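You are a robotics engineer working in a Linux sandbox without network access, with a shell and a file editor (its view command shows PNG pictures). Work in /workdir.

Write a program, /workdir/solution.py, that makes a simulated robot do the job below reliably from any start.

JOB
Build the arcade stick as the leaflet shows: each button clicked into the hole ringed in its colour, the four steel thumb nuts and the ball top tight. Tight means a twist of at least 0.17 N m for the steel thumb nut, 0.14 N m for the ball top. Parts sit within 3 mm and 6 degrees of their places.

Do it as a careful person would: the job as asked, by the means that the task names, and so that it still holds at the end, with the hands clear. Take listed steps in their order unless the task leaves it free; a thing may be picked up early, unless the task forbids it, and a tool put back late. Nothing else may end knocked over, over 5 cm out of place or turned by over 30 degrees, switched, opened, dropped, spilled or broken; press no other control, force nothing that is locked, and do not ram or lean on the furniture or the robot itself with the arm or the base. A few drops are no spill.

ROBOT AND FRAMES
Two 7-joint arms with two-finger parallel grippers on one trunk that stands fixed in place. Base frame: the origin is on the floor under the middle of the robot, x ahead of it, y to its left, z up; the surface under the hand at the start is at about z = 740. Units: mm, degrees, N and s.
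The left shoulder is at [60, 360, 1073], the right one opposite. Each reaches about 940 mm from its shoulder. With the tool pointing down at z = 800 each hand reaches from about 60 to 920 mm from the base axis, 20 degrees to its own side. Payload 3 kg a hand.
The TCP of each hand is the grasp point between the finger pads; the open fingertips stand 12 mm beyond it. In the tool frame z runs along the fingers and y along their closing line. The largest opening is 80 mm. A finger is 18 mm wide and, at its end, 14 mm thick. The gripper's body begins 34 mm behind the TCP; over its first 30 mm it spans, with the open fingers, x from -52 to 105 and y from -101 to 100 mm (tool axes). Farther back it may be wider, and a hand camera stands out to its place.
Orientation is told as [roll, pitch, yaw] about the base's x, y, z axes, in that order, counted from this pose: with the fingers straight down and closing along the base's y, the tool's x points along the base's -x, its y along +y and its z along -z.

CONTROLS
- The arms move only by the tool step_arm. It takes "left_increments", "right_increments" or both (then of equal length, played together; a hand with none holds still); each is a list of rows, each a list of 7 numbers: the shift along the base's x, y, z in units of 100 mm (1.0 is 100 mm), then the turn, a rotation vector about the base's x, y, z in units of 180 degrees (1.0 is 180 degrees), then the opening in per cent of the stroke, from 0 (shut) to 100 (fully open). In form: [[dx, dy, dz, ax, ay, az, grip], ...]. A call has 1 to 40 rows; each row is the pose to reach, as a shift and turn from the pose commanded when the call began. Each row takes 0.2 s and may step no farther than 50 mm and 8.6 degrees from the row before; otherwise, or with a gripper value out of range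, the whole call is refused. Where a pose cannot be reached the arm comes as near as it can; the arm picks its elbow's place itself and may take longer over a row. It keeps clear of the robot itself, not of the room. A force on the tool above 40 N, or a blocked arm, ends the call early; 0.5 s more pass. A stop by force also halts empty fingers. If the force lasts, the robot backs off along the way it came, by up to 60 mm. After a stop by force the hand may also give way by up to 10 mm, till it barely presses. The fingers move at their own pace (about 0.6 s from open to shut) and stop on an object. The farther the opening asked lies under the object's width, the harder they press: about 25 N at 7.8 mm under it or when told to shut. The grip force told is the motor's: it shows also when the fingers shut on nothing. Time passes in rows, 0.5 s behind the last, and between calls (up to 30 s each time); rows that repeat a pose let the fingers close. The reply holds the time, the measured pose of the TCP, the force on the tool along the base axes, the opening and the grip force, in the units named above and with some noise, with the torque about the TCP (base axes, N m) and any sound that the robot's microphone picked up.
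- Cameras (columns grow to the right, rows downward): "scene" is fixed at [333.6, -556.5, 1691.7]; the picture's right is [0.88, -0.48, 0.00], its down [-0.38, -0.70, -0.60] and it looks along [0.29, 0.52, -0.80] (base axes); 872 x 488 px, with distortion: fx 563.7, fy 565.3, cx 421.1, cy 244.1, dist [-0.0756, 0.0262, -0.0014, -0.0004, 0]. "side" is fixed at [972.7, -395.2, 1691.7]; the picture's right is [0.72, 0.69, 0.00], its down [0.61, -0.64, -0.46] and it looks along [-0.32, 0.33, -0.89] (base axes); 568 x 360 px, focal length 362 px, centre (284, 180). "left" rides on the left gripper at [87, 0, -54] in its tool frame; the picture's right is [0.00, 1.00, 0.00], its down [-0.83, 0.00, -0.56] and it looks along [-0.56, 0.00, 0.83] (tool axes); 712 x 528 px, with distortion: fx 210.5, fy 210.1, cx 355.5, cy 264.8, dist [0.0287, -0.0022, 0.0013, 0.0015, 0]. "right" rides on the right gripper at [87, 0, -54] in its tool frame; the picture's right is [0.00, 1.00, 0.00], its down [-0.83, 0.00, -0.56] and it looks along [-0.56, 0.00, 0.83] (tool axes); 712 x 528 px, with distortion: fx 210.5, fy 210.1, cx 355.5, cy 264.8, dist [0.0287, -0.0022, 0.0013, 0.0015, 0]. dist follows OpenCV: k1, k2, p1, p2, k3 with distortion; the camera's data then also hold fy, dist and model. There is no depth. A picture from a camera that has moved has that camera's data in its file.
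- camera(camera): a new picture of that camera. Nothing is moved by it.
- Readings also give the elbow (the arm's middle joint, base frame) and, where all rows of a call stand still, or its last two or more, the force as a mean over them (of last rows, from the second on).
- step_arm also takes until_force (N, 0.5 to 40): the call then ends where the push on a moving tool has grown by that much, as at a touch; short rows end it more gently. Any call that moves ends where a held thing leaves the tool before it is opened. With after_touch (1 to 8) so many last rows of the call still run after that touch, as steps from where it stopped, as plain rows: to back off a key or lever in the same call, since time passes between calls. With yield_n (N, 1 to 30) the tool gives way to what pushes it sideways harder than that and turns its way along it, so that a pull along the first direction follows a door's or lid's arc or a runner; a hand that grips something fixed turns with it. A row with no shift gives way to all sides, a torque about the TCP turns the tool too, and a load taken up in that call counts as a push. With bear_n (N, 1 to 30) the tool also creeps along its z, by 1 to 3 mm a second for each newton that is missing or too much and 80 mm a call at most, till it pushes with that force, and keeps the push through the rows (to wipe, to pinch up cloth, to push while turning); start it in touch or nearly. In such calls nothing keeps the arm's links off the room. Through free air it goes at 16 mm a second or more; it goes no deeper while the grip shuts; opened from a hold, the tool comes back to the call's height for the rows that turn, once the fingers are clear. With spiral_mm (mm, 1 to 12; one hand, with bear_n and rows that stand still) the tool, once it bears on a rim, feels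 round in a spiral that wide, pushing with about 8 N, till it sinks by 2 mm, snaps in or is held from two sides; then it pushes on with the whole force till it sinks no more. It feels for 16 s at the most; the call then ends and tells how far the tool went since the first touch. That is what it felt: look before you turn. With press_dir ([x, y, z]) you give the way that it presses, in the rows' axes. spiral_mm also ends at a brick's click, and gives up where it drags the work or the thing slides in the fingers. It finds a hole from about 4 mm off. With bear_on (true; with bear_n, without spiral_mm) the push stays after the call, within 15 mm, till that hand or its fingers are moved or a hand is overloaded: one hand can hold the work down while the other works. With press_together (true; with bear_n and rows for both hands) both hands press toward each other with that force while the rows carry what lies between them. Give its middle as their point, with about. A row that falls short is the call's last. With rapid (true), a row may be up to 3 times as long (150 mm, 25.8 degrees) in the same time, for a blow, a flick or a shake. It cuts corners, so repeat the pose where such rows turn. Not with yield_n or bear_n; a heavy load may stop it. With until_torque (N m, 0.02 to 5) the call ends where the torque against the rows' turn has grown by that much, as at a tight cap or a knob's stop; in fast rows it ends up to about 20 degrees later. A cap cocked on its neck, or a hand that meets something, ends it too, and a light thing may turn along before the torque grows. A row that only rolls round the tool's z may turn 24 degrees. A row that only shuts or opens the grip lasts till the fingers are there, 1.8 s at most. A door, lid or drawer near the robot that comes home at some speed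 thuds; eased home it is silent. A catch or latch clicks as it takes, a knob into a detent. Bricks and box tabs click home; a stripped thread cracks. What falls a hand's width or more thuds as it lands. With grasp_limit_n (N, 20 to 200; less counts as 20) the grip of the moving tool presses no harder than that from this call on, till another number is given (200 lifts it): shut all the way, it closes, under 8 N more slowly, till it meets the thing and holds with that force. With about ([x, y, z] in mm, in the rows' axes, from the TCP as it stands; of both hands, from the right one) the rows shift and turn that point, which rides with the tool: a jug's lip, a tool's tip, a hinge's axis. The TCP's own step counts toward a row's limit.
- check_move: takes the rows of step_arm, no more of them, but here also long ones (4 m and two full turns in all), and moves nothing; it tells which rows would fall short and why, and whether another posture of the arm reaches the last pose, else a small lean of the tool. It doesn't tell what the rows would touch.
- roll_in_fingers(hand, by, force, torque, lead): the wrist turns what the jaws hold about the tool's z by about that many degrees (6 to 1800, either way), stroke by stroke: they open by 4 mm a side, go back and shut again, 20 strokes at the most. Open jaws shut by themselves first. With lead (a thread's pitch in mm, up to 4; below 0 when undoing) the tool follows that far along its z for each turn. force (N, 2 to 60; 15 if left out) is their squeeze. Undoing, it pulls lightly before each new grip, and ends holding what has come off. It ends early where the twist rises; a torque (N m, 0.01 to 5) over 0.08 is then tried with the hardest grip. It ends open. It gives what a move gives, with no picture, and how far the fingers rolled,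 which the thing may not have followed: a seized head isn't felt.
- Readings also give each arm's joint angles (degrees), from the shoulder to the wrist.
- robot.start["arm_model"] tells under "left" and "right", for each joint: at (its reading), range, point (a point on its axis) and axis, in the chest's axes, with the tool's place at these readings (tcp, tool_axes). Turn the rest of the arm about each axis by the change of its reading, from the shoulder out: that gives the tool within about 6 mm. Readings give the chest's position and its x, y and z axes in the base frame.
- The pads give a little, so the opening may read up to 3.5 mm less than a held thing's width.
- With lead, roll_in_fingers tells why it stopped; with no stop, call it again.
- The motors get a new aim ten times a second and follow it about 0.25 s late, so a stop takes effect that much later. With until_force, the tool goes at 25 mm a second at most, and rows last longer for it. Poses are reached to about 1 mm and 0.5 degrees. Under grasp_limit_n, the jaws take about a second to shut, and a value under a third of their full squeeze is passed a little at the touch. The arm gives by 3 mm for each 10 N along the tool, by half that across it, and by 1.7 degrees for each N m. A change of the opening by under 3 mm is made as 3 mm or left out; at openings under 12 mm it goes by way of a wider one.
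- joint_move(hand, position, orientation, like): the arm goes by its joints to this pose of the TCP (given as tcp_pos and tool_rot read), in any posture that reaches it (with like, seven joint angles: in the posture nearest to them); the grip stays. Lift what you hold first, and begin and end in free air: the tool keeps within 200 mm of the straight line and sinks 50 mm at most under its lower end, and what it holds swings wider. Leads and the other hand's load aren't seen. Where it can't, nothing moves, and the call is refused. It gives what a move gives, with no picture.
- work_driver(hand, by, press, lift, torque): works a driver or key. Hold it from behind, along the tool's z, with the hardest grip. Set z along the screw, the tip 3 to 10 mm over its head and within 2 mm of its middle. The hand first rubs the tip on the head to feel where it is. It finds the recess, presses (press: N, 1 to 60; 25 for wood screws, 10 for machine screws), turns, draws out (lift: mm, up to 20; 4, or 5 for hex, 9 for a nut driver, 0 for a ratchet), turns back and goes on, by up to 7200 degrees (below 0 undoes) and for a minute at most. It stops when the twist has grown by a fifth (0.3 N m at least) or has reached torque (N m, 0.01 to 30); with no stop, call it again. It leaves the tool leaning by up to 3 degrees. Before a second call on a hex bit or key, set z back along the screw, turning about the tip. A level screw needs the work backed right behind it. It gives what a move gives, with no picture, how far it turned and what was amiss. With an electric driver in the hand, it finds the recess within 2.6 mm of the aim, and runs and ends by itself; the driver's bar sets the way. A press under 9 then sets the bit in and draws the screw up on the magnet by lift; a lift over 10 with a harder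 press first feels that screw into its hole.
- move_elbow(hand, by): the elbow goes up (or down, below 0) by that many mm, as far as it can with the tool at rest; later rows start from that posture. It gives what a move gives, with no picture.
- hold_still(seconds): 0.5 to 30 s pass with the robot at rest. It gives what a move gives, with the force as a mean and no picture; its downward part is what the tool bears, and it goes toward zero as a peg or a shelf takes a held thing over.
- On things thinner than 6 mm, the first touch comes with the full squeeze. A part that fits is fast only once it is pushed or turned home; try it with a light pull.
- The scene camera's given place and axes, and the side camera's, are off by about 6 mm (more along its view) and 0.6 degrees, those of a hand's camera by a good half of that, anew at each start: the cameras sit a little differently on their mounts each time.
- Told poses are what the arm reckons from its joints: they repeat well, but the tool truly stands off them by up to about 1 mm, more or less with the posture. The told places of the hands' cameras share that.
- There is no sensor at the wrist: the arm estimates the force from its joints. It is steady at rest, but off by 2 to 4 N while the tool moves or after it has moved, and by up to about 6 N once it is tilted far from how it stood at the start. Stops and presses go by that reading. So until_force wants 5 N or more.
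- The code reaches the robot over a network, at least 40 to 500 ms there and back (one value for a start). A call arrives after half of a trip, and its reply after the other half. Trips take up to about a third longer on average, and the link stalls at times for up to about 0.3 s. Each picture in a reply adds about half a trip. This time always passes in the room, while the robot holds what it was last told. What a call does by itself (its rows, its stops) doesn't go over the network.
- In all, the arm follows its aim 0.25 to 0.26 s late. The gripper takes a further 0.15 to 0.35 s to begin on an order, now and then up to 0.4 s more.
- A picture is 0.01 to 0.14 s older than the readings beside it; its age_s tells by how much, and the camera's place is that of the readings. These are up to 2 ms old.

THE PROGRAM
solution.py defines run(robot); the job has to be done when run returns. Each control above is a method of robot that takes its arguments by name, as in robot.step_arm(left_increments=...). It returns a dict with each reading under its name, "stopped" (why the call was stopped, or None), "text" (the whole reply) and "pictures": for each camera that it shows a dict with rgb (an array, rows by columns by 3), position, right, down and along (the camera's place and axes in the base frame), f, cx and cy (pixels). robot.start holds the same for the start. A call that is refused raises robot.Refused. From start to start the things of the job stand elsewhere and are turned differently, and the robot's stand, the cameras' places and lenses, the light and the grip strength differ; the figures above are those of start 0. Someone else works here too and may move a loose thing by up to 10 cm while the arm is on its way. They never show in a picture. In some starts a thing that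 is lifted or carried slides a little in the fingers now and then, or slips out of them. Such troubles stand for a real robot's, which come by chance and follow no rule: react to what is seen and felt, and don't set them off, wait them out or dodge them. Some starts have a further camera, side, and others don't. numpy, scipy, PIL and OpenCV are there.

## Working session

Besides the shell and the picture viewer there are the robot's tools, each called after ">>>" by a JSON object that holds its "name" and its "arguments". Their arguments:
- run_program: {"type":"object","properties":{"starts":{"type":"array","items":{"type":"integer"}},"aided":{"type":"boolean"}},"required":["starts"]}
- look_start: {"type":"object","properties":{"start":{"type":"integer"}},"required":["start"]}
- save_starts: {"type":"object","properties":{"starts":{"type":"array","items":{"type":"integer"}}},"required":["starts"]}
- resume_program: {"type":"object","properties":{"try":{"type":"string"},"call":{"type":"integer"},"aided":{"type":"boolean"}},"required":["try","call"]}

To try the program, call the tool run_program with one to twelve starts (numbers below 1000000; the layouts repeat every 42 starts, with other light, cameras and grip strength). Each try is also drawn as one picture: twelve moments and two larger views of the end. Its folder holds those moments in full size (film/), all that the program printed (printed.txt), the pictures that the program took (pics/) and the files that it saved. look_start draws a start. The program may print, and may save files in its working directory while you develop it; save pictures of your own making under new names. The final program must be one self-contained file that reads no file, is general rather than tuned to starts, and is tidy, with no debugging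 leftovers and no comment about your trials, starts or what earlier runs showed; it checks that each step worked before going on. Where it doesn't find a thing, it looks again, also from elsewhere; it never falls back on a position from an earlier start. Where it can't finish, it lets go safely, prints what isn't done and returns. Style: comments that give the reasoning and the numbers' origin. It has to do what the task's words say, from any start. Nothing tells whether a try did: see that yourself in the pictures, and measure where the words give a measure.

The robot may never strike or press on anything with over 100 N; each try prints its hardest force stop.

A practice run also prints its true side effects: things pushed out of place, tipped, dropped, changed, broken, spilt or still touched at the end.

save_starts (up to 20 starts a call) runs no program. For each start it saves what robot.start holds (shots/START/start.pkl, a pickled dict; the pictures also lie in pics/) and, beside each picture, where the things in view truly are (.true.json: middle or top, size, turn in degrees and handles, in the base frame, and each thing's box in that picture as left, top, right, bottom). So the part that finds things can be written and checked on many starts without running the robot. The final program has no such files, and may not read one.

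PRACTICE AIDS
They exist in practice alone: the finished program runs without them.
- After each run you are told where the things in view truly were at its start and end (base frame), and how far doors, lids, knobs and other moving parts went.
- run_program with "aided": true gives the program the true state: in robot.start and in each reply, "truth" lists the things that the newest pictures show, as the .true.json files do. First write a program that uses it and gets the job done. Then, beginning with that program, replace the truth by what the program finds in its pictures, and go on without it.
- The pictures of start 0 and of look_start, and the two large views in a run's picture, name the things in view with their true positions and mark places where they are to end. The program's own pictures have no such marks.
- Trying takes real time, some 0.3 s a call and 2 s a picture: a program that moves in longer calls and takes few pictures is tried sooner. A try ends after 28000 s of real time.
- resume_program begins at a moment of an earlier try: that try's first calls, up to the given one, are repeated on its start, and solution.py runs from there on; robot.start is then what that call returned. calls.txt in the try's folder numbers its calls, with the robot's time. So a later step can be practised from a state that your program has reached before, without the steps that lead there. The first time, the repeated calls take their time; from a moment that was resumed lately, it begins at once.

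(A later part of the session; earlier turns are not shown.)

View /workdir/pics/m.png

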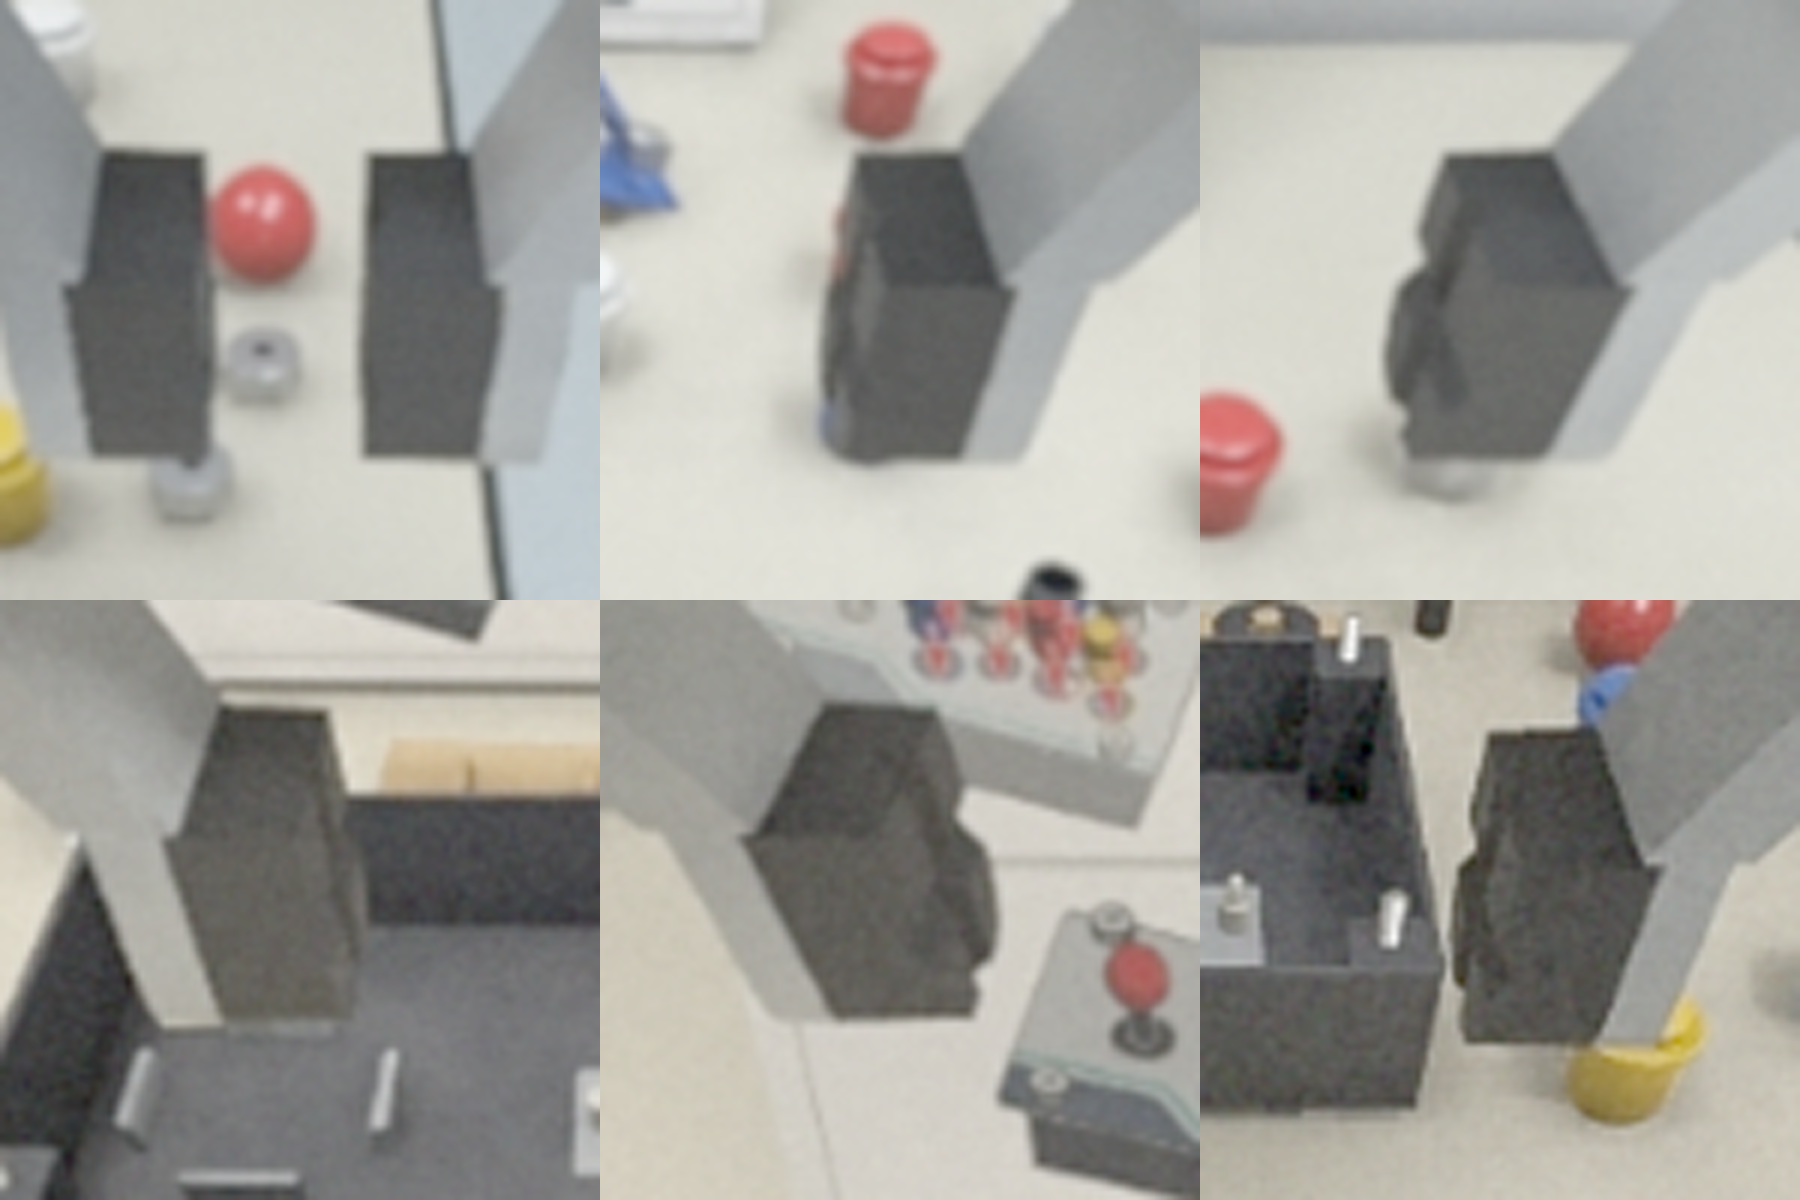

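```bash
cd /workdir && ls && ls dev dev/src runs | head -120
```

```text
dev
pics
runs
shots
solution.py
start0
tl.py
dev:
__pycache__
base0.py
base1.py
e1.py
fix0L.npy
fix0R.npy
grip.txt
hdr.py
m1.py
m2.py
m3.py
m4.py
m5.py
m6.py
src
view.py
vis0.py

dev/src:

runs:
004_start0
005_start0
006_start0
007_start0
008_start0
009_start0
010_start0
011_start0
012_start0
013_start0
014_start0
015_start0
016_start0
017_start0
018_start0
019_start1
019_start2
019_start3
019_start4
019_start5
019_start6
020_start0
021_start0
022_start0
023_start0
024_start0
025_start10
025_start12
025_start13
025_start4
025_start41
025_start5
025_start7
025_start9
```

```bash
cd /workdir && cat dev/base1.py && cat dev/vis0.py && cat dev/hdr.py && cat dev/m5.py && cat tl.py && cat dev/view.py
```

```text
import math, time, pickle
import numpy as np, cv2
from scipy.spatial.transform import Rotation as Rot
np.set_printoptions(precision=2,suppress=True,linewidth=200)
R0=np.diag([-1.,1,-1])
def rv(v): return Rot.from_rotvec(v,degrees=True).as_matrix()
def rz(a): return rv([0,0,a])
def rpy(r,p,y): return Rot.from_euler('xyz',[r,p,y],degrees=True).as_matrix()@R0
def trot(yaw,lean=(0,0)): return rv([lean[0],lean[1],0])@rz(yaw)@R0
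def split(R):
    u=-R[:,2]; ax=np.cross([0,0,1],u); s=np.linalg.norm(ax)
    lean=ax/s*math.degrees(math.atan2(s,u[2])) if s>1e-9 else np.zeros(3)
    M=rv(-lean)@R@R0
    return math.degrees(math.atan2(M[1,0],M[0,0])),lean[:2]
def pitch(yaw,a):
    "lean about the closing line; a>0 points the camera more steeply down"
    return (rz(yaw)@np.array([0,a,0.]))[:2]
SH={'left':np.array([60,360,1073.]),'right':np.array([60,-360,1073.])}
class Log:
    def __init__(s,robot):
        s.r=robot; s.start=robot.start; s.log=[('start',{},robot.start)]; s.Refused=robot.Refused
    def __getattr__(s,n):
        f=getattr(s.r,n)
        def g(**k):
            r=f(**k); s.log.append((n,k,r)); return r
        return g
    def save(s): pickle.dump(s.log,open('log.pkl','wb'))
class Arm:
    def __init__(s,robot,h):
        s.r=robot; s.h=h; s.last=robot.start; s.sync(); s.grip=s.last[h+'_grip_width']; s.v=True
    def get(s,k): return np.array(s.last[s.h+'_'+k],float)
    def meas(s):
        p=s.get('tcp_pos'); yaw,lean=split(rpy(*s.get('tool_rot')))
        d=p-SH[s.h]; az=math.degrees(math.atan2(d[1],d[0])); j=s.get('joint angles')[6]
        est=az+(j if s.h=='left' else -j)
        return p,yaw+360*round((est-yaw)/360),lean
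    def sync(s): s.p,s.yaw,s.lean=s.meas()
    @property
    def R(s): return trot(s.yaw,s.lean)
    def go(s,p=None,yaw=None,lean=None,g=None,step=45,ang=8,hold=0,**kw):
        p=s.p if p is None else np.array(p,float); yaw=s.yaw if yaw is None else yaw
        lean=s.lean if lean is None else np.array(lean,float); g=s.grip if g is None else g
        if abs(yaw-s.yaw)>170:
            s.go((p+s.p)/2,(yaw+s.yaw)/2,(lean+s.lean)/2,g,step,ang)
        n=max(1,int(math.ceil(max(np.linalg.norm(p-s.p)/step,math.hypot(yaw-s.yaw,np.linalg.norm(lean-s.lean))/ang))))
        rows=[]
        for k in range(1,n+1):
            t=k/n; R=trot(s.yaw+t*(yaw-s.yaw),s.lean+t*(lean-s.lean))
            rows.append([float(x) for x in list((p-s.p)*t/100)+list(Rot.from_matrix(R@s.R.T).as_rotvec()/math.pi)+[min(100,max(0,g/0.8))]])
        rows+=[rows[-1]]*hold
        s.last=s.r.step_arm(**{s.h+'_increments':rows},**kw); s.grip=g
        m=s.meas()
        if s.last['stopped'] or np.linalg.norm(m[0]-p)>4 or abs(m[1]-yaw)>3 or 'bear_n' in kw: s.sync()
        else: s.p,s.yaw,s.lean=p,yaw,lean
        s.rep(f'go {p} {yaw:.1f}')
        return s.last
    def rep(s,tag=''):
        m=s.meas()
        extra=[l for l in s.last['text'].split('\n') if not l.startswith(('left_','right_','time_s','chest','stops so far','left joints','right joints'))]
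        if s.v: print(len(s.r.log)-1,s.h[0],tag,'->',m[0],round(m[1],1),m[2],'F',s.get('contact_force'),'M',s.get('moment'),'w',s.get('grip_width'),s.get('finger_force'),'t',s.last['time_s'],*extra)
    def by(s,d,**kw): return s.go(s.p+np.array(d,float),**kw)
    def call(s,name,**kw):
        s.last=getattr(s.r,name)(**kw); s.rep(name); return s.last
    def pic(s,c=None):
        r=s.r.camera(camera=c or s.h); print(len(s.r.log)-1,'pic'); return r['pictures'][c or s.h]
import pickle, math
import numpy as np, cv2
from scipy.optimize import least_squares
from scipy.ndimage import map_coordinates
from base1 import *
class View:
    def __init__(s,pic,name='',fix=None,read=None):
        s.rgb=pic['rgb']; s.name=name; s.read=read
        s.f=np.array([pic['f'],pic.get('fy',pic['f'])]); s.c=np.array([pic['cx'],pic['cy']]); s.dist=np.array(pic.get('dist',np.zeros(5)),float)
        s.R0=Rot.from_matrix(np.array([pic['right'],pic['down'],pic['along']]).T).as_matrix(); s.p0=np.array(pic['position'],float)
        s.set(np.zeros(6) if fix is None else fix)
        s.img=cv2.GaussianBlur(s.rgb.astype(np.float32),(0,0),0.6)
    def set(s,fix):
        s.R=s.R0@rv(fix[3:]); s.p=s.p0+s.R0@fix[:3]
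    def proj(s,P):
        q=(np.asarray(P,float)-s.p)@s.R; z=np.maximum(q[...,2],1e-3); x=q[...,0]/z; y=q[...,1]/z
        r=x*x+y*y; r=np.minimum(r,9); k1,k2,p1,p2,_=s.dist; k=1+k1*r+k2*r*r
        return np.stack([x*k+2*p1*x*y+p2*(r+2*x*x),y*k+p1*(r+2*y*y)+2*p2*x*y],-1)*s.f+s.c
    def ray(s,uv):
        uv=np.asarray(uv,float); K=np.array([[s.f[0],0,s.c[0]],[0,s.f[1],s.c[1]],[0,0,1]])
        n=cv2.undistortPointsIter(uv.reshape(-1,1,2),K,s.dist,None,None,(3,20,1e-6)).reshape(uv.shape)
        return np.concatenate([n,np.ones(n.shape[:-1]+(1,))],-1)@s.R.T
    def onz(s,uv,z):
        d=s.ray(uv); return s.p+d*((z-s.p[2])/d[...,2])[...,None]
    def ortho(s,T,xr,yr,z,k=4):
        x,y=np.meshgrid(np.arange(xr[0],xr[1],1/k),np.arange(yr[1],yr[0],-1/k))
        P=np.stack([x,y,np.full_like(x,z)],-1)@T[0].T+T[1]
        uv=s.proj(P).astype(np.float32)
        return cv2.remap(s.rgb,uv[...,0],uv[...,1],cv2.INTER_CUBIC)
    def sample(s,uv):
        sh=uv.shape[:-1]; u=uv.reshape(-1,2)
        return np.stack([map_coordinates(s.img[...,c],[u[:,1],u[:,0]],order=1,mode='nearest') for c in range(3)],-1).reshape(sh+(3,))
def load(run):
    import glob
    log=pickle.load(open(glob.glob(f'/workdir/runs/{run:03d}_*/log.pkl')[0],'rb')); V={}; last=None
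    for i,(n,k,r) in enumerate(log):
        if 'left_tcp_pos' in r: last=r
        if n=='camera': V[i]=View(r['pictures'][k['camera']],k['camera'],read=last)
    return V
def save(im,f='m'): cv2.imwrite(f'/workdir/pics/{f}.png',np.ascontiguousarray(im[...,::-1]))
def grid(im,xr,yr,k,step=10):
    im=im.copy()
    for x in range(int(math.ceil(xr[0]/step))*step,int(xr[1]),step):
        u=int(round((x-xr[0])*k)); im[::4,u]=(0,255,255); cv2.putText(im,str(x),(u+1,10),0,0.35,(255,0,255),1)
    for y in range(int(math.ceil(yr[0]/step))*step,int(yr[1]),step):
        v=min(im.shape[0]-1,int(round((yr[1]-y)*k))); im[v,::4]=(0,255,255); cv2.putText(im,str(y),(1,v-1),0,0.35,(255,0,255),1)
    return im
def edges(v,P,T,w,pol=None):
    "strongest colour step across the curve; returns measured px, normals, strength"
    uv=v.proj(P); t=v.proj(P+0.05*T)-uv; t/=np.linalg.norm(t,axis=1,keepdims=True)+1e-9
    n=np.stack([t[:,1],-t[:,0]],1)
    s=np.arange(-w-0.75,w+0.76,0.25)
    prof=sum(v.sample(uv[:,None]+s[None,:,None]*n[:,None]+a*t[:,None]) for a in (-0.8,0,0.8))/3
    d=prof[:,4:]-prof[:,:-4]; s=s[2:-2]
    g=np.linalg.norm(d,axis=2)
    if pol is not None: g=np.where((d.sum(2)*np.reshape(pol,(-1,1)))>=0,g,0)
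    k=g[:,1:-1].argmax(1)+1; i=np.arange(len(P)); a,b,c=g[i,k-1],g[i,k],g[i,k+1]
    off=s[k]+0.25*np.clip(0.5*(a-c)/np.minimum(a-2*b+c,-1e-6),-1,1)
    ok=(b>=a)&(b>=c)&(uv[:,0]>8)&(uv[:,1]>8)&(uv[:,0]<v.rgb.shape[1]-8)&(uv[:,1]<v.rgb.shape[0]-8)
    return uv+off[:,None]*n,n,b*ok
def circ(c,r,n=24):
    a=np.arange(n)*2*np.pi/n; u=np.stack([np.cos(a),np.sin(a),0*a],1)
    return np.array(c)+r*u,np.stack([-u[:,1],u[:,0],0*a],1)
def line(a,b,n=10):
    a=np.array(a,float);b=np.array(b,float); t=((np.arange(n)+.5)/n)[:,None]
    return a+(b-a)*t,np.tile((b-a)/np.linalg.norm(b-a),(n,1))
def cat(L): return tuple(np.concatenate(x) for x in zip(*L))
def fmask(uv):
    u,v=uv[:,0],uv[:,1]; d=np.abs(u-356)
    return (v>470)|((v>325)&(d>78)&(d<135+(v-325)*1.2))
def overlay(v,P,k=2,crop=None,col=(0,255,255)):
    im=cv2.resize(v.rgb,None,fx=k,fy=k,interpolation=cv2.INTER_CUBIC)
    for u in v.proj(P): cv2.circle(im,tuple(np.clip((u*k+(k-1)/2)*16,-1e5,1e5).astype(int)),12,col,-1,cv2.LINE_AA,4)
    if crop: im=im[crop[1]*k:crop[3]*k,crop[0]*k:crop[2]*k]
    return im[::-1,::-1]
def tri(obs):
    A=np.zeros((3,3));B=np.zeros(3)
    for v,uv in obs:
        d=v.ray(np.array(uv,float)); d/=np.linalg.norm(d);M=np.eye(3)-np.outer(d,d);A+=M;B+=M@v.p
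    return np.linalg.solve(A,B)
def gam(im,g=0.55): return (255*(im/255.)**g).astype(np.uint8)
def rect(x0,x1,y0,y1,z,m,n):
    return [line((x0+m,y0,z),(x1-m,y0,z),n),line((x1,y0+m,z),(x1,y1-m,z),n),line((x1-m,y1,z),(x0+m,y1,z),n),line((x0,y1-m,z),(x0,y0+m,z),n)]
def casemodel():
    L=rect(-125,125,-80,80,46,25,20)+rect(4,86,-24,14,6.2,2,16)+[circ((x,-5,14),5,16) for x in (12,78)]
    for s in (-1.23,1.23):
        for k in (-31.9,31.9): L+=[line((-76+k+s,-16,16),(-76+k+s,8,16),6),line((-88,-4+k+s,16),(-64,-4+k+s,16),6)]
    return cat(L)
def pfit(vs,model,g,free=None,ws=(3,2.5,2,1.5,1.5,1.2),thr=5,mask=True):
    names=[k for k in g if free is None or k in free]; x=np.array([g[k] for k in names],float)
    for w in ws:
        M=[]
        for v in vs:
            P,T=model({**g,**dict(zip(names,x))},v); m,n,s=edges(v,P,T,w); M.append((m,n,(s>thr)&(~fmask(m) if mask else True)))
        def res(y):
            gg={**g,**dict(zip(names,y))}
            return np.concatenate([((v.proj(model(gg,v)[0])-m)*n).sum(1)[ok] for v,(m,n,ok) in zip(vs,M)])
        r=least_squares(res,x,loss='cauchy',f_scale=max(0.4,w/4),max_nfev=15); x=r.x
    g={**g,**dict(zip(names,x))}
    print({k:round(float(g[k]),2) for k in names},round(np.median(np.abs(r.fun)),3),len(r.fun))
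    return g
import sys; sys.path.insert(0,'/workdir/dev')
from vis0 import *
FIX={'left':np.load('/workdir/dev/fix0L.npy'),'right':np.load('/workdir/dev/fix0R.npy')}
def look(a): return View(a.pic(),a.h,FIX[a.h],a.last)
def fit6(v,PT,R,c,free='XYZuvw',ws=(5,4,3,2,1.5,1.2),mask=False):
    def model(g,v):
        Q=rv([g['u'],g['v'],g['w']])@R; return PT[0]@Q.T+c+[g['X'],g['Y'],g['Z']],PT[1]@Q.T
    g=pfit([v],model,dict(X=0,Y=0,Z=0,u=0,v=0,w=0),free,ws,mask=mask)
    return rv([g['u'],g['v'],g['w']])@R, c+np.array([g['X'],g['Y'],g['Z']])
BOARD=cat(rect(-40,40,-18,18,0,3,16)+[circ((-33,0,0),1.9,12),circ((33,0,0),2.9,12)])
HOLES=[(-18,8),(-18,-30),(20,20),(20,-18),(58,20),(58,-18),(96,14),(96,-24)]
PANEL=cat([circ((x,y,0),18) for x,y in HOLES]+[circ((x,y,0),11.8) for x,y in ((-8,58),(26,58),(-76,-4))]+[circ((x,y,0),3.5,12) for x in (-112,112) for y in (-67,67)]+rect(-142,142,-80,80,0,8,20))
CR=rz(-90.08); CP=np.array([644.6,49.85,739.6])
def yawof(R): return math.degrees(math.atan2(R[1,0],R[0,0]))
import sys; sys.path.insert(0,'/workdir/dev')
from vis0 import *
import glob
def loads(d):
    log=pickle.load(open(d+'/log.pkl','rb')); V=[]; last=None
    for i,(n,k,r) in enumerate(log):
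        if 'left_tcp_pos' in r: last=r
        if n=='camera': V.append(View(r['pictures'][k['camera']],k['camera'],read=last))
    return V
if __name__=='__main__':
    ims=[]
    for s in (4,5,7,9,10,12,13,41):
        V=loads(f'/workdir/runs/025_start{s}')
        x,y=np.meshgrid(np.arange(1050,230,-2.),np.arange(750,-620,-2.),indexing='ij'); P=np.stack([x,y,0*x+740],-1)
        best=np.full(x.shape,1e9); im=np.zeros(x.shape+(3,),np.uint8)
        for v in V[:6]+V[10:14]:
            uv=v.proj(P).astype(np.float32); d=np.linalg.norm(P-v.p,axis=2); ok=(uv[...,0]>0)&(uv[...,0]<711)&(uv[...,1]>0)&(uv[...,1]<440)&(((P-v.p)@v.R)[...,2]>30)&~fmask(uv.reshape(-1,2)).reshape(x.shape)
            d[~ok]=1e9; m=d<best; best[m]=d[m]; im[m]=cv2.remap(v.rgb,uv[...,0],uv[...,1],cv2.INTER_LINEAR)[m]
        for X in range(300,1050,100): im[(1050-X)//2,::6]=(255,0,255); cv2.putText(im,str(X),(0,(1050-X)//2),0,0.4,(255,0,255))
        for Y in range(-600,750,200): im[::6,(750-Y)//2]=(255,0,255); cv2.putText(im,str(Y),((750-Y)//2,10),0,0.4,(255,0,255))
        cv2.putText(im,str(s),(40,400),0,0.8,(0,255,255),2); ims.append(im)
    ims.append(ims[0]*0)
    save(np.vstack([np.hstack(ims[i:i+3]) for i in (0,3,6)]))
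import json,glob,sys
def things(s):
    out={}
    for f in sorted(glob.glob(f'shots/{s}/pics/*.true.json')):
        for t in json.load(open(f))['things']:
            out[(t['name'],tuple(t.get('centre',t.get('top',[]))))]=t
    return list(out.values())
if __name__=='__main__':
    for s in sys.argv[1:]:
        print('start',s)
        for t in sorted(things(s),key=lambda t:t['name']):
            print('  ',{k:v for k,v in t.items() if k!='box'})
import cv2,sys,numpy as np
def show(files,out,scale=1,rot=True,cols=2,crop=None):
    ims=[]
    for f in files:
        im=cv2.imread(f)
        if crop: im=im[crop[1]:crop[3],crop[0]:crop[2]]
        if rot: im=im[::-1,::-1]
        im=cv2.resize(im,None,fx=scale,fy=scale,interpolation=cv2.INTER_CUBIC if scale>1 else cv2.INTER_AREA)
        cv2.putText(im,f.split('/')[-1],(3,14),0,0.5,(0,255,255),1)
        ims.append(im)
    H=max(i.shape[0] for i in ims);W=max(i.shape[1] for i in ims)
    ims=[cv2.copyMakeBorder(i,0,H-i.shape[0],0,W-i.shape[1],cv2.BORDER_CONSTANT) for i in ims]
    cols=min(cols,len(ims))
    while len(ims)%cols: ims.append(np.zeros_like(ims[0]))
    cv2.imwrite(out,np.vstack([np.hstack(ims[i:i+cols]) for i in range(0,len(ims),cols)]))
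if __name__=='__main__':
    import argparse
    a=argparse.ArgumentParser();a.add_argument('f',nargs='+');a.add_argument('-s',type=float,default=1);a.add_argument('-r',action='store_true');a.add_argument('-c',type=int,default=2);a.add_argument('-o',default='/workdir/pics/m.png');a.add_argument('-k',type=int,nargs=4)
    a=a.parse_args();show(a.f,a.o,a.s,a.r,a.c,a.k)
```

View /workdir/start0/pics/000_scene.png

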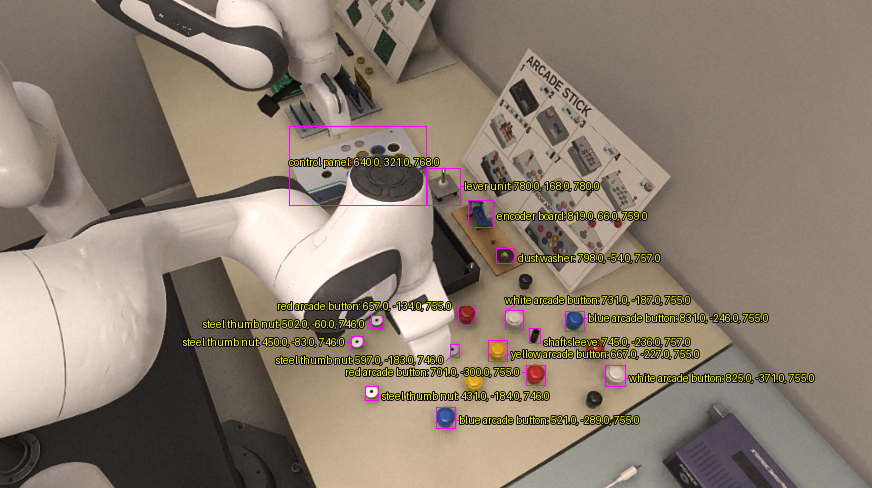

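```bash
cd /workdir && python3 tl.py 0 4 | cut -c1-220; ls runs/025_start4 runs/025_start4/pics shots/4 shots/4/pics; cat dev/e1.py | head -80
```

```text
start 0
   {'name': 'blue arcade button', 'centre': [831.0, -246.0, 755.0], 'size': [33.0, 33.0, 30.0], 'yaw': 111.0, 'tilt': 0, 'foot_top_z': [740.0, 770.0]}
   {'name': 'blue arcade button', 'centre': [521.0, -289.0, 755.0], 'size': [33.0, 33.0, 30.0], 'yaw': 172.0, 'tilt': 0, 'foot_top_z': [740.0, 770.0]}
   {'name': 'control panel', 'centre': [640.0, 321.0, 768.0], 'size': [284.0, 160.0, 4.0], 'yaw': -5.0, 'tilt': 0, 'foot_top_z': [766.0, 770.0]}
   {'name': 'dust washer', 'centre': [798.0, -54.0, 757.0], 'size': [38.0, 38.0, 2.0], 'yaw': -91.0, 'tilt': 0, 'foot_top_z': [756.0, 758.0]}
   {'name': 'encoder board', 'centre': [819.0, 66.0, 759.0], 'size': [80.0, 36.0, 12.0], 'yaw': 74.0, 'tilt': 21, 'foot_top_z': [744.0, 775.0]}
   {'name': 'lever unit', 'centre': [780.0, 168.0, 780.0], 'size': [56.0, 56.0, 81.0], 'yaw': -93.0, 'tilt': 0, 'foot_top_z': [740.0, 821.0]}
   {'name': 'red arcade button', 'centre': [701.0, -300.0, 755.0], 'size': [33.0, 33.0, 30.0], 'yaw': 42.0, 'tilt': 0, 'foot_top_z': [740.0, 770.0]}
   {'name': 'red arcade button', 'centre': [657.0, -134.0, 755.0], 'size': [33.0, 33.0, 30.0], 'yaw': -95.0, 'tilt': 0, 'foot_top_z': [740.0, 770.0]}
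   {'name': 'shaft sleeve', 'centre': [745.0, -236.0, 757.0], 'size': [14.0, 14.0, 35.0], 'yaw': 2.0, 'tilt': 0, 'foot_top_z': [740.0, 775.0]}
   {'name': 'steel thumb nut', 'centre': [597.0, -183.0, 746.0], 'size': [22.0, 22.0, 13.0], 'yaw': 176.0, 'tilt': 0, 'foot_top_z': [740.0, 753.0]}
   {'name': 'steel thumb nut', 'centre': [502.0, -60.0, 746.0], 'size': [22.0, 22.0, 13.0], 'yaw': 147.0, 'tilt': 0, 'foot_top_z': [740.0, 753.0]}
   {'name': 'steel thumb nut', 'centre': [431.0, -184.0, 746.0], 'size': [22.0, 22.0, 13.0], 'yaw': 165.0, 'tilt': 0, 'foot_top_z': [740.0, 753.0]}
   {'name': 'steel thumb nut', 'centre': [450.0, -83.0, 746.0], 'size': [22.0, 22.0, 13.0], 'yaw': -133.0, 'tilt': 0, 'foot_top_z': [740.0, 753.0]}
   {'name': 'white arcade button', 'centre': [825.0, -371.0, 755.0], 'size': [33.0, 33.0, 30.0], 'yaw': 86.0, 'tilt': 0, 'foot_top_z': [740.0, 770.0]}
   {'name': 'white arcade button', 'centre': [731.0, -187.0, 755.0], 'size': [33.0, 33.0, 30.0], 'yaw': 168.0, 'tilt': 0, 'foot_top_z': [740.0, 770.0]}
   {'name': 'yellow arcade button', 'centre': [667.0, -227.0, 755.0], 'size': [33.0, 33.0, 30.0], 'yaw': -96.0, 'tilt': 0, 'foot_top_z': [740.0, 770.0]}
start 4
   {'name': 'blue arcade button', 'centre': [603.0, -148.0, 755.0], 'size': [33.0, 33.0, 30.0], 'yaw': -77.0, 'tilt': 0, 'foot_top_z': [740.0, 770.0]}
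   {'name': 'blue arcade button', 'centre': [474.0, -267.0, 755.0], 'size': [33.0, 33.0, 30.0], 'yaw': -100.0, 'tilt': 0, 'foot_top_z': [740.0, 770.0]}
   {'name': 'control panel', 'centre': [643.0, 378.0, 768.0], 'size': [284.0, 160.0, 4.0], 'yaw': -8.0, 'tilt': 0, 'foot_top_z': [766.0, 770.0]}
   {'name': 'dust washer', 'centre': [745.0, -50.0, 760.0], 'size': [38.0, 38.0, 2.0], 'yaw': -98.0, 'tilt': 18, 'foot_top_z': [752.0, 768.0]}
   {'name': 'encoder board', 'centre': [747.0, -74.0, 756.0], 'size': [80.0, 36.0, 12.0], 'yaw': -159.0, 'tilt': 22, 'foot_top_z': [740.0, 772.0]}
   {'name': 'lever unit', 'centre': [743.0, 206.0, 780.0], 'size': [56.0, 56.0, 81.0], 'yaw': 146.0, 'tilt': 0, 'foot_top_z': [740.0, 821.0]}
   {'name': 'red arcade button', 'centre': [673.0, -159.0, 755.0], 'size': [33.0, 33.0, 30.0], 'yaw': 107.0, 'tilt': 0, 'foot_top_z': [740.0, 770.0]}
   {'name': 'red arcade button', 'centre': [774.0, -174.0, 755.0], 'size': [33.0, 33.0, 30.0], 'yaw': -27.0, 'tilt': 0, 'foot_top_z': [740.0, 770.0]}
   {'name': 'shaft sleeve', 'centre': [513.0, -171.0, 757.0], 'size': [14.0, 14.0, 35.0], 'yaw': 85.0, 'tilt': 0, 'foot_top_z': [740.0, 775.0]}
   {'name': 'steel thumb nut', 'centre': [434.0, -147.0, 746.0], 'size': [22.0, 22.0, 13.0], 'yaw': 116.0, 'tilt': 0, 'foot_top_z': [740.0, 753.0]}
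   {'name': 'steel thumb nut', 'centre': [361.0, -121.0, 746.0], 'size': [22.0, 22.0, 13.0], 'yaw': 143.0, 'tilt': 0, 'foot_top_z': [740.0, 753.0]}
   {'name': 'steel thumb nut', 'centre': [625.0, -319.0, 746.0], 'size': [22.0, 22.0, 13.0], 'yaw': 21.0, 'tilt': 0, 'foot_top_z': [740.0, 753.0]}
   {'name': 'steel thumb nut', 'centre': [577.0, -302.0, 746.0], 'size': [22.0, 22.0, 13.0], 'yaw': -159.0, 'tilt': 0, 'foot_top_z': [740.0, 753.0]}
   {'name': 'white arcade button', 'centre': [788.0, -242.0, 755.0], 'size': [33.0, 33.0, 30.0], 'yaw': 159.0, 'tilt': 0, 'foot_top_z': [740.0, 770.0]}
   {'name': 'white arcade button', 'centre': [639.0, -64.0, 755.0], 'size': [33.0, 33.0, 30.0], 'yaw': -89.0, 'tilt': 0, 'foot_top_z': [740.0, 770.0]}
   {'name': 'yellow arcade button', 'centre': [406.0, 27.0, 755.0], 'size': [33.0, 33.0, 30.0], 'yaw': -38.0, 'tilt': 0, 'foot_top_z': [740.0, 770.0]}
runs/025_start4:
calls.txt
film
film.png
log.pkl
pics
printed.txt
solution.py

runs/025_start4/pics:
000_left.json
000_left.png
000_right.json
000_right.png
000_scene.json
000_scene.png
000_side.json
000_side.png
003_right.json
003_right.png
006_right.json
006_right.png
008_right.json
008_right.png
011_right.json
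011_right.png
013_right.json
013_right.png
015_right.json
015_right.png
018_right.json
018_right.png
020_right.json
020_right.png
023_right.json
023_right.png
025_right.json
025_right.png
030_left.json
030_left.png
033_left.json
033_left.png
035_left.json
035_left.png
037_left.json
037_left.png
040_left.json
040_left.png
042_left.json
042_left.png
045_left.json
045_left.png
047_left.json
047_left.png

shots/4:
pics
start.pkl

shots/4/pics:
000_left.json
000_left.png
000_left.true.json
000_right.json
000_right.png
000_right.true.json
000_scene.json
000_scene.png
000_scene.true.json
000_side.json
000_side.png
000_side.true.json
def run(robot):
    robot=Log(robot)
    L=Arm(robot,'left'); R=Arm(robot,'right'); L.v=R.v=False
    def pic(a): robot.camera(camera=a.h)
    L.go([420,480,1080],0)
    for p,g in (((400,-330),12),((400,-60),46),((600,-100),79),((600,-380),79),((770,-380),79),((740,-130),79)):
        R.go([*p,920],0,g=g); pic(R)
    for y in (-90,0,90,180):
        R.go([620,20,870],y,g=46); pic(R)
    R.go([600,-100,950],90); R.go([400,-420,1050],0)
    for p,g in (((430,330),12),((430,80),46),((720,130),79),((660,360),79)):
        L.go([*p,920],0,g=g); pic(L)
    for y in (90,0,-90,-180):
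        L.go([620,300,870],y,g=46); pic(L)
    robot.save()
```

```bash
cd /workdir && python3 dev/view.py runs/025_start4/pics/{003,006,008,011,013,015}_right.png -r -c 2 -s 1
```

```text
(no output)
```

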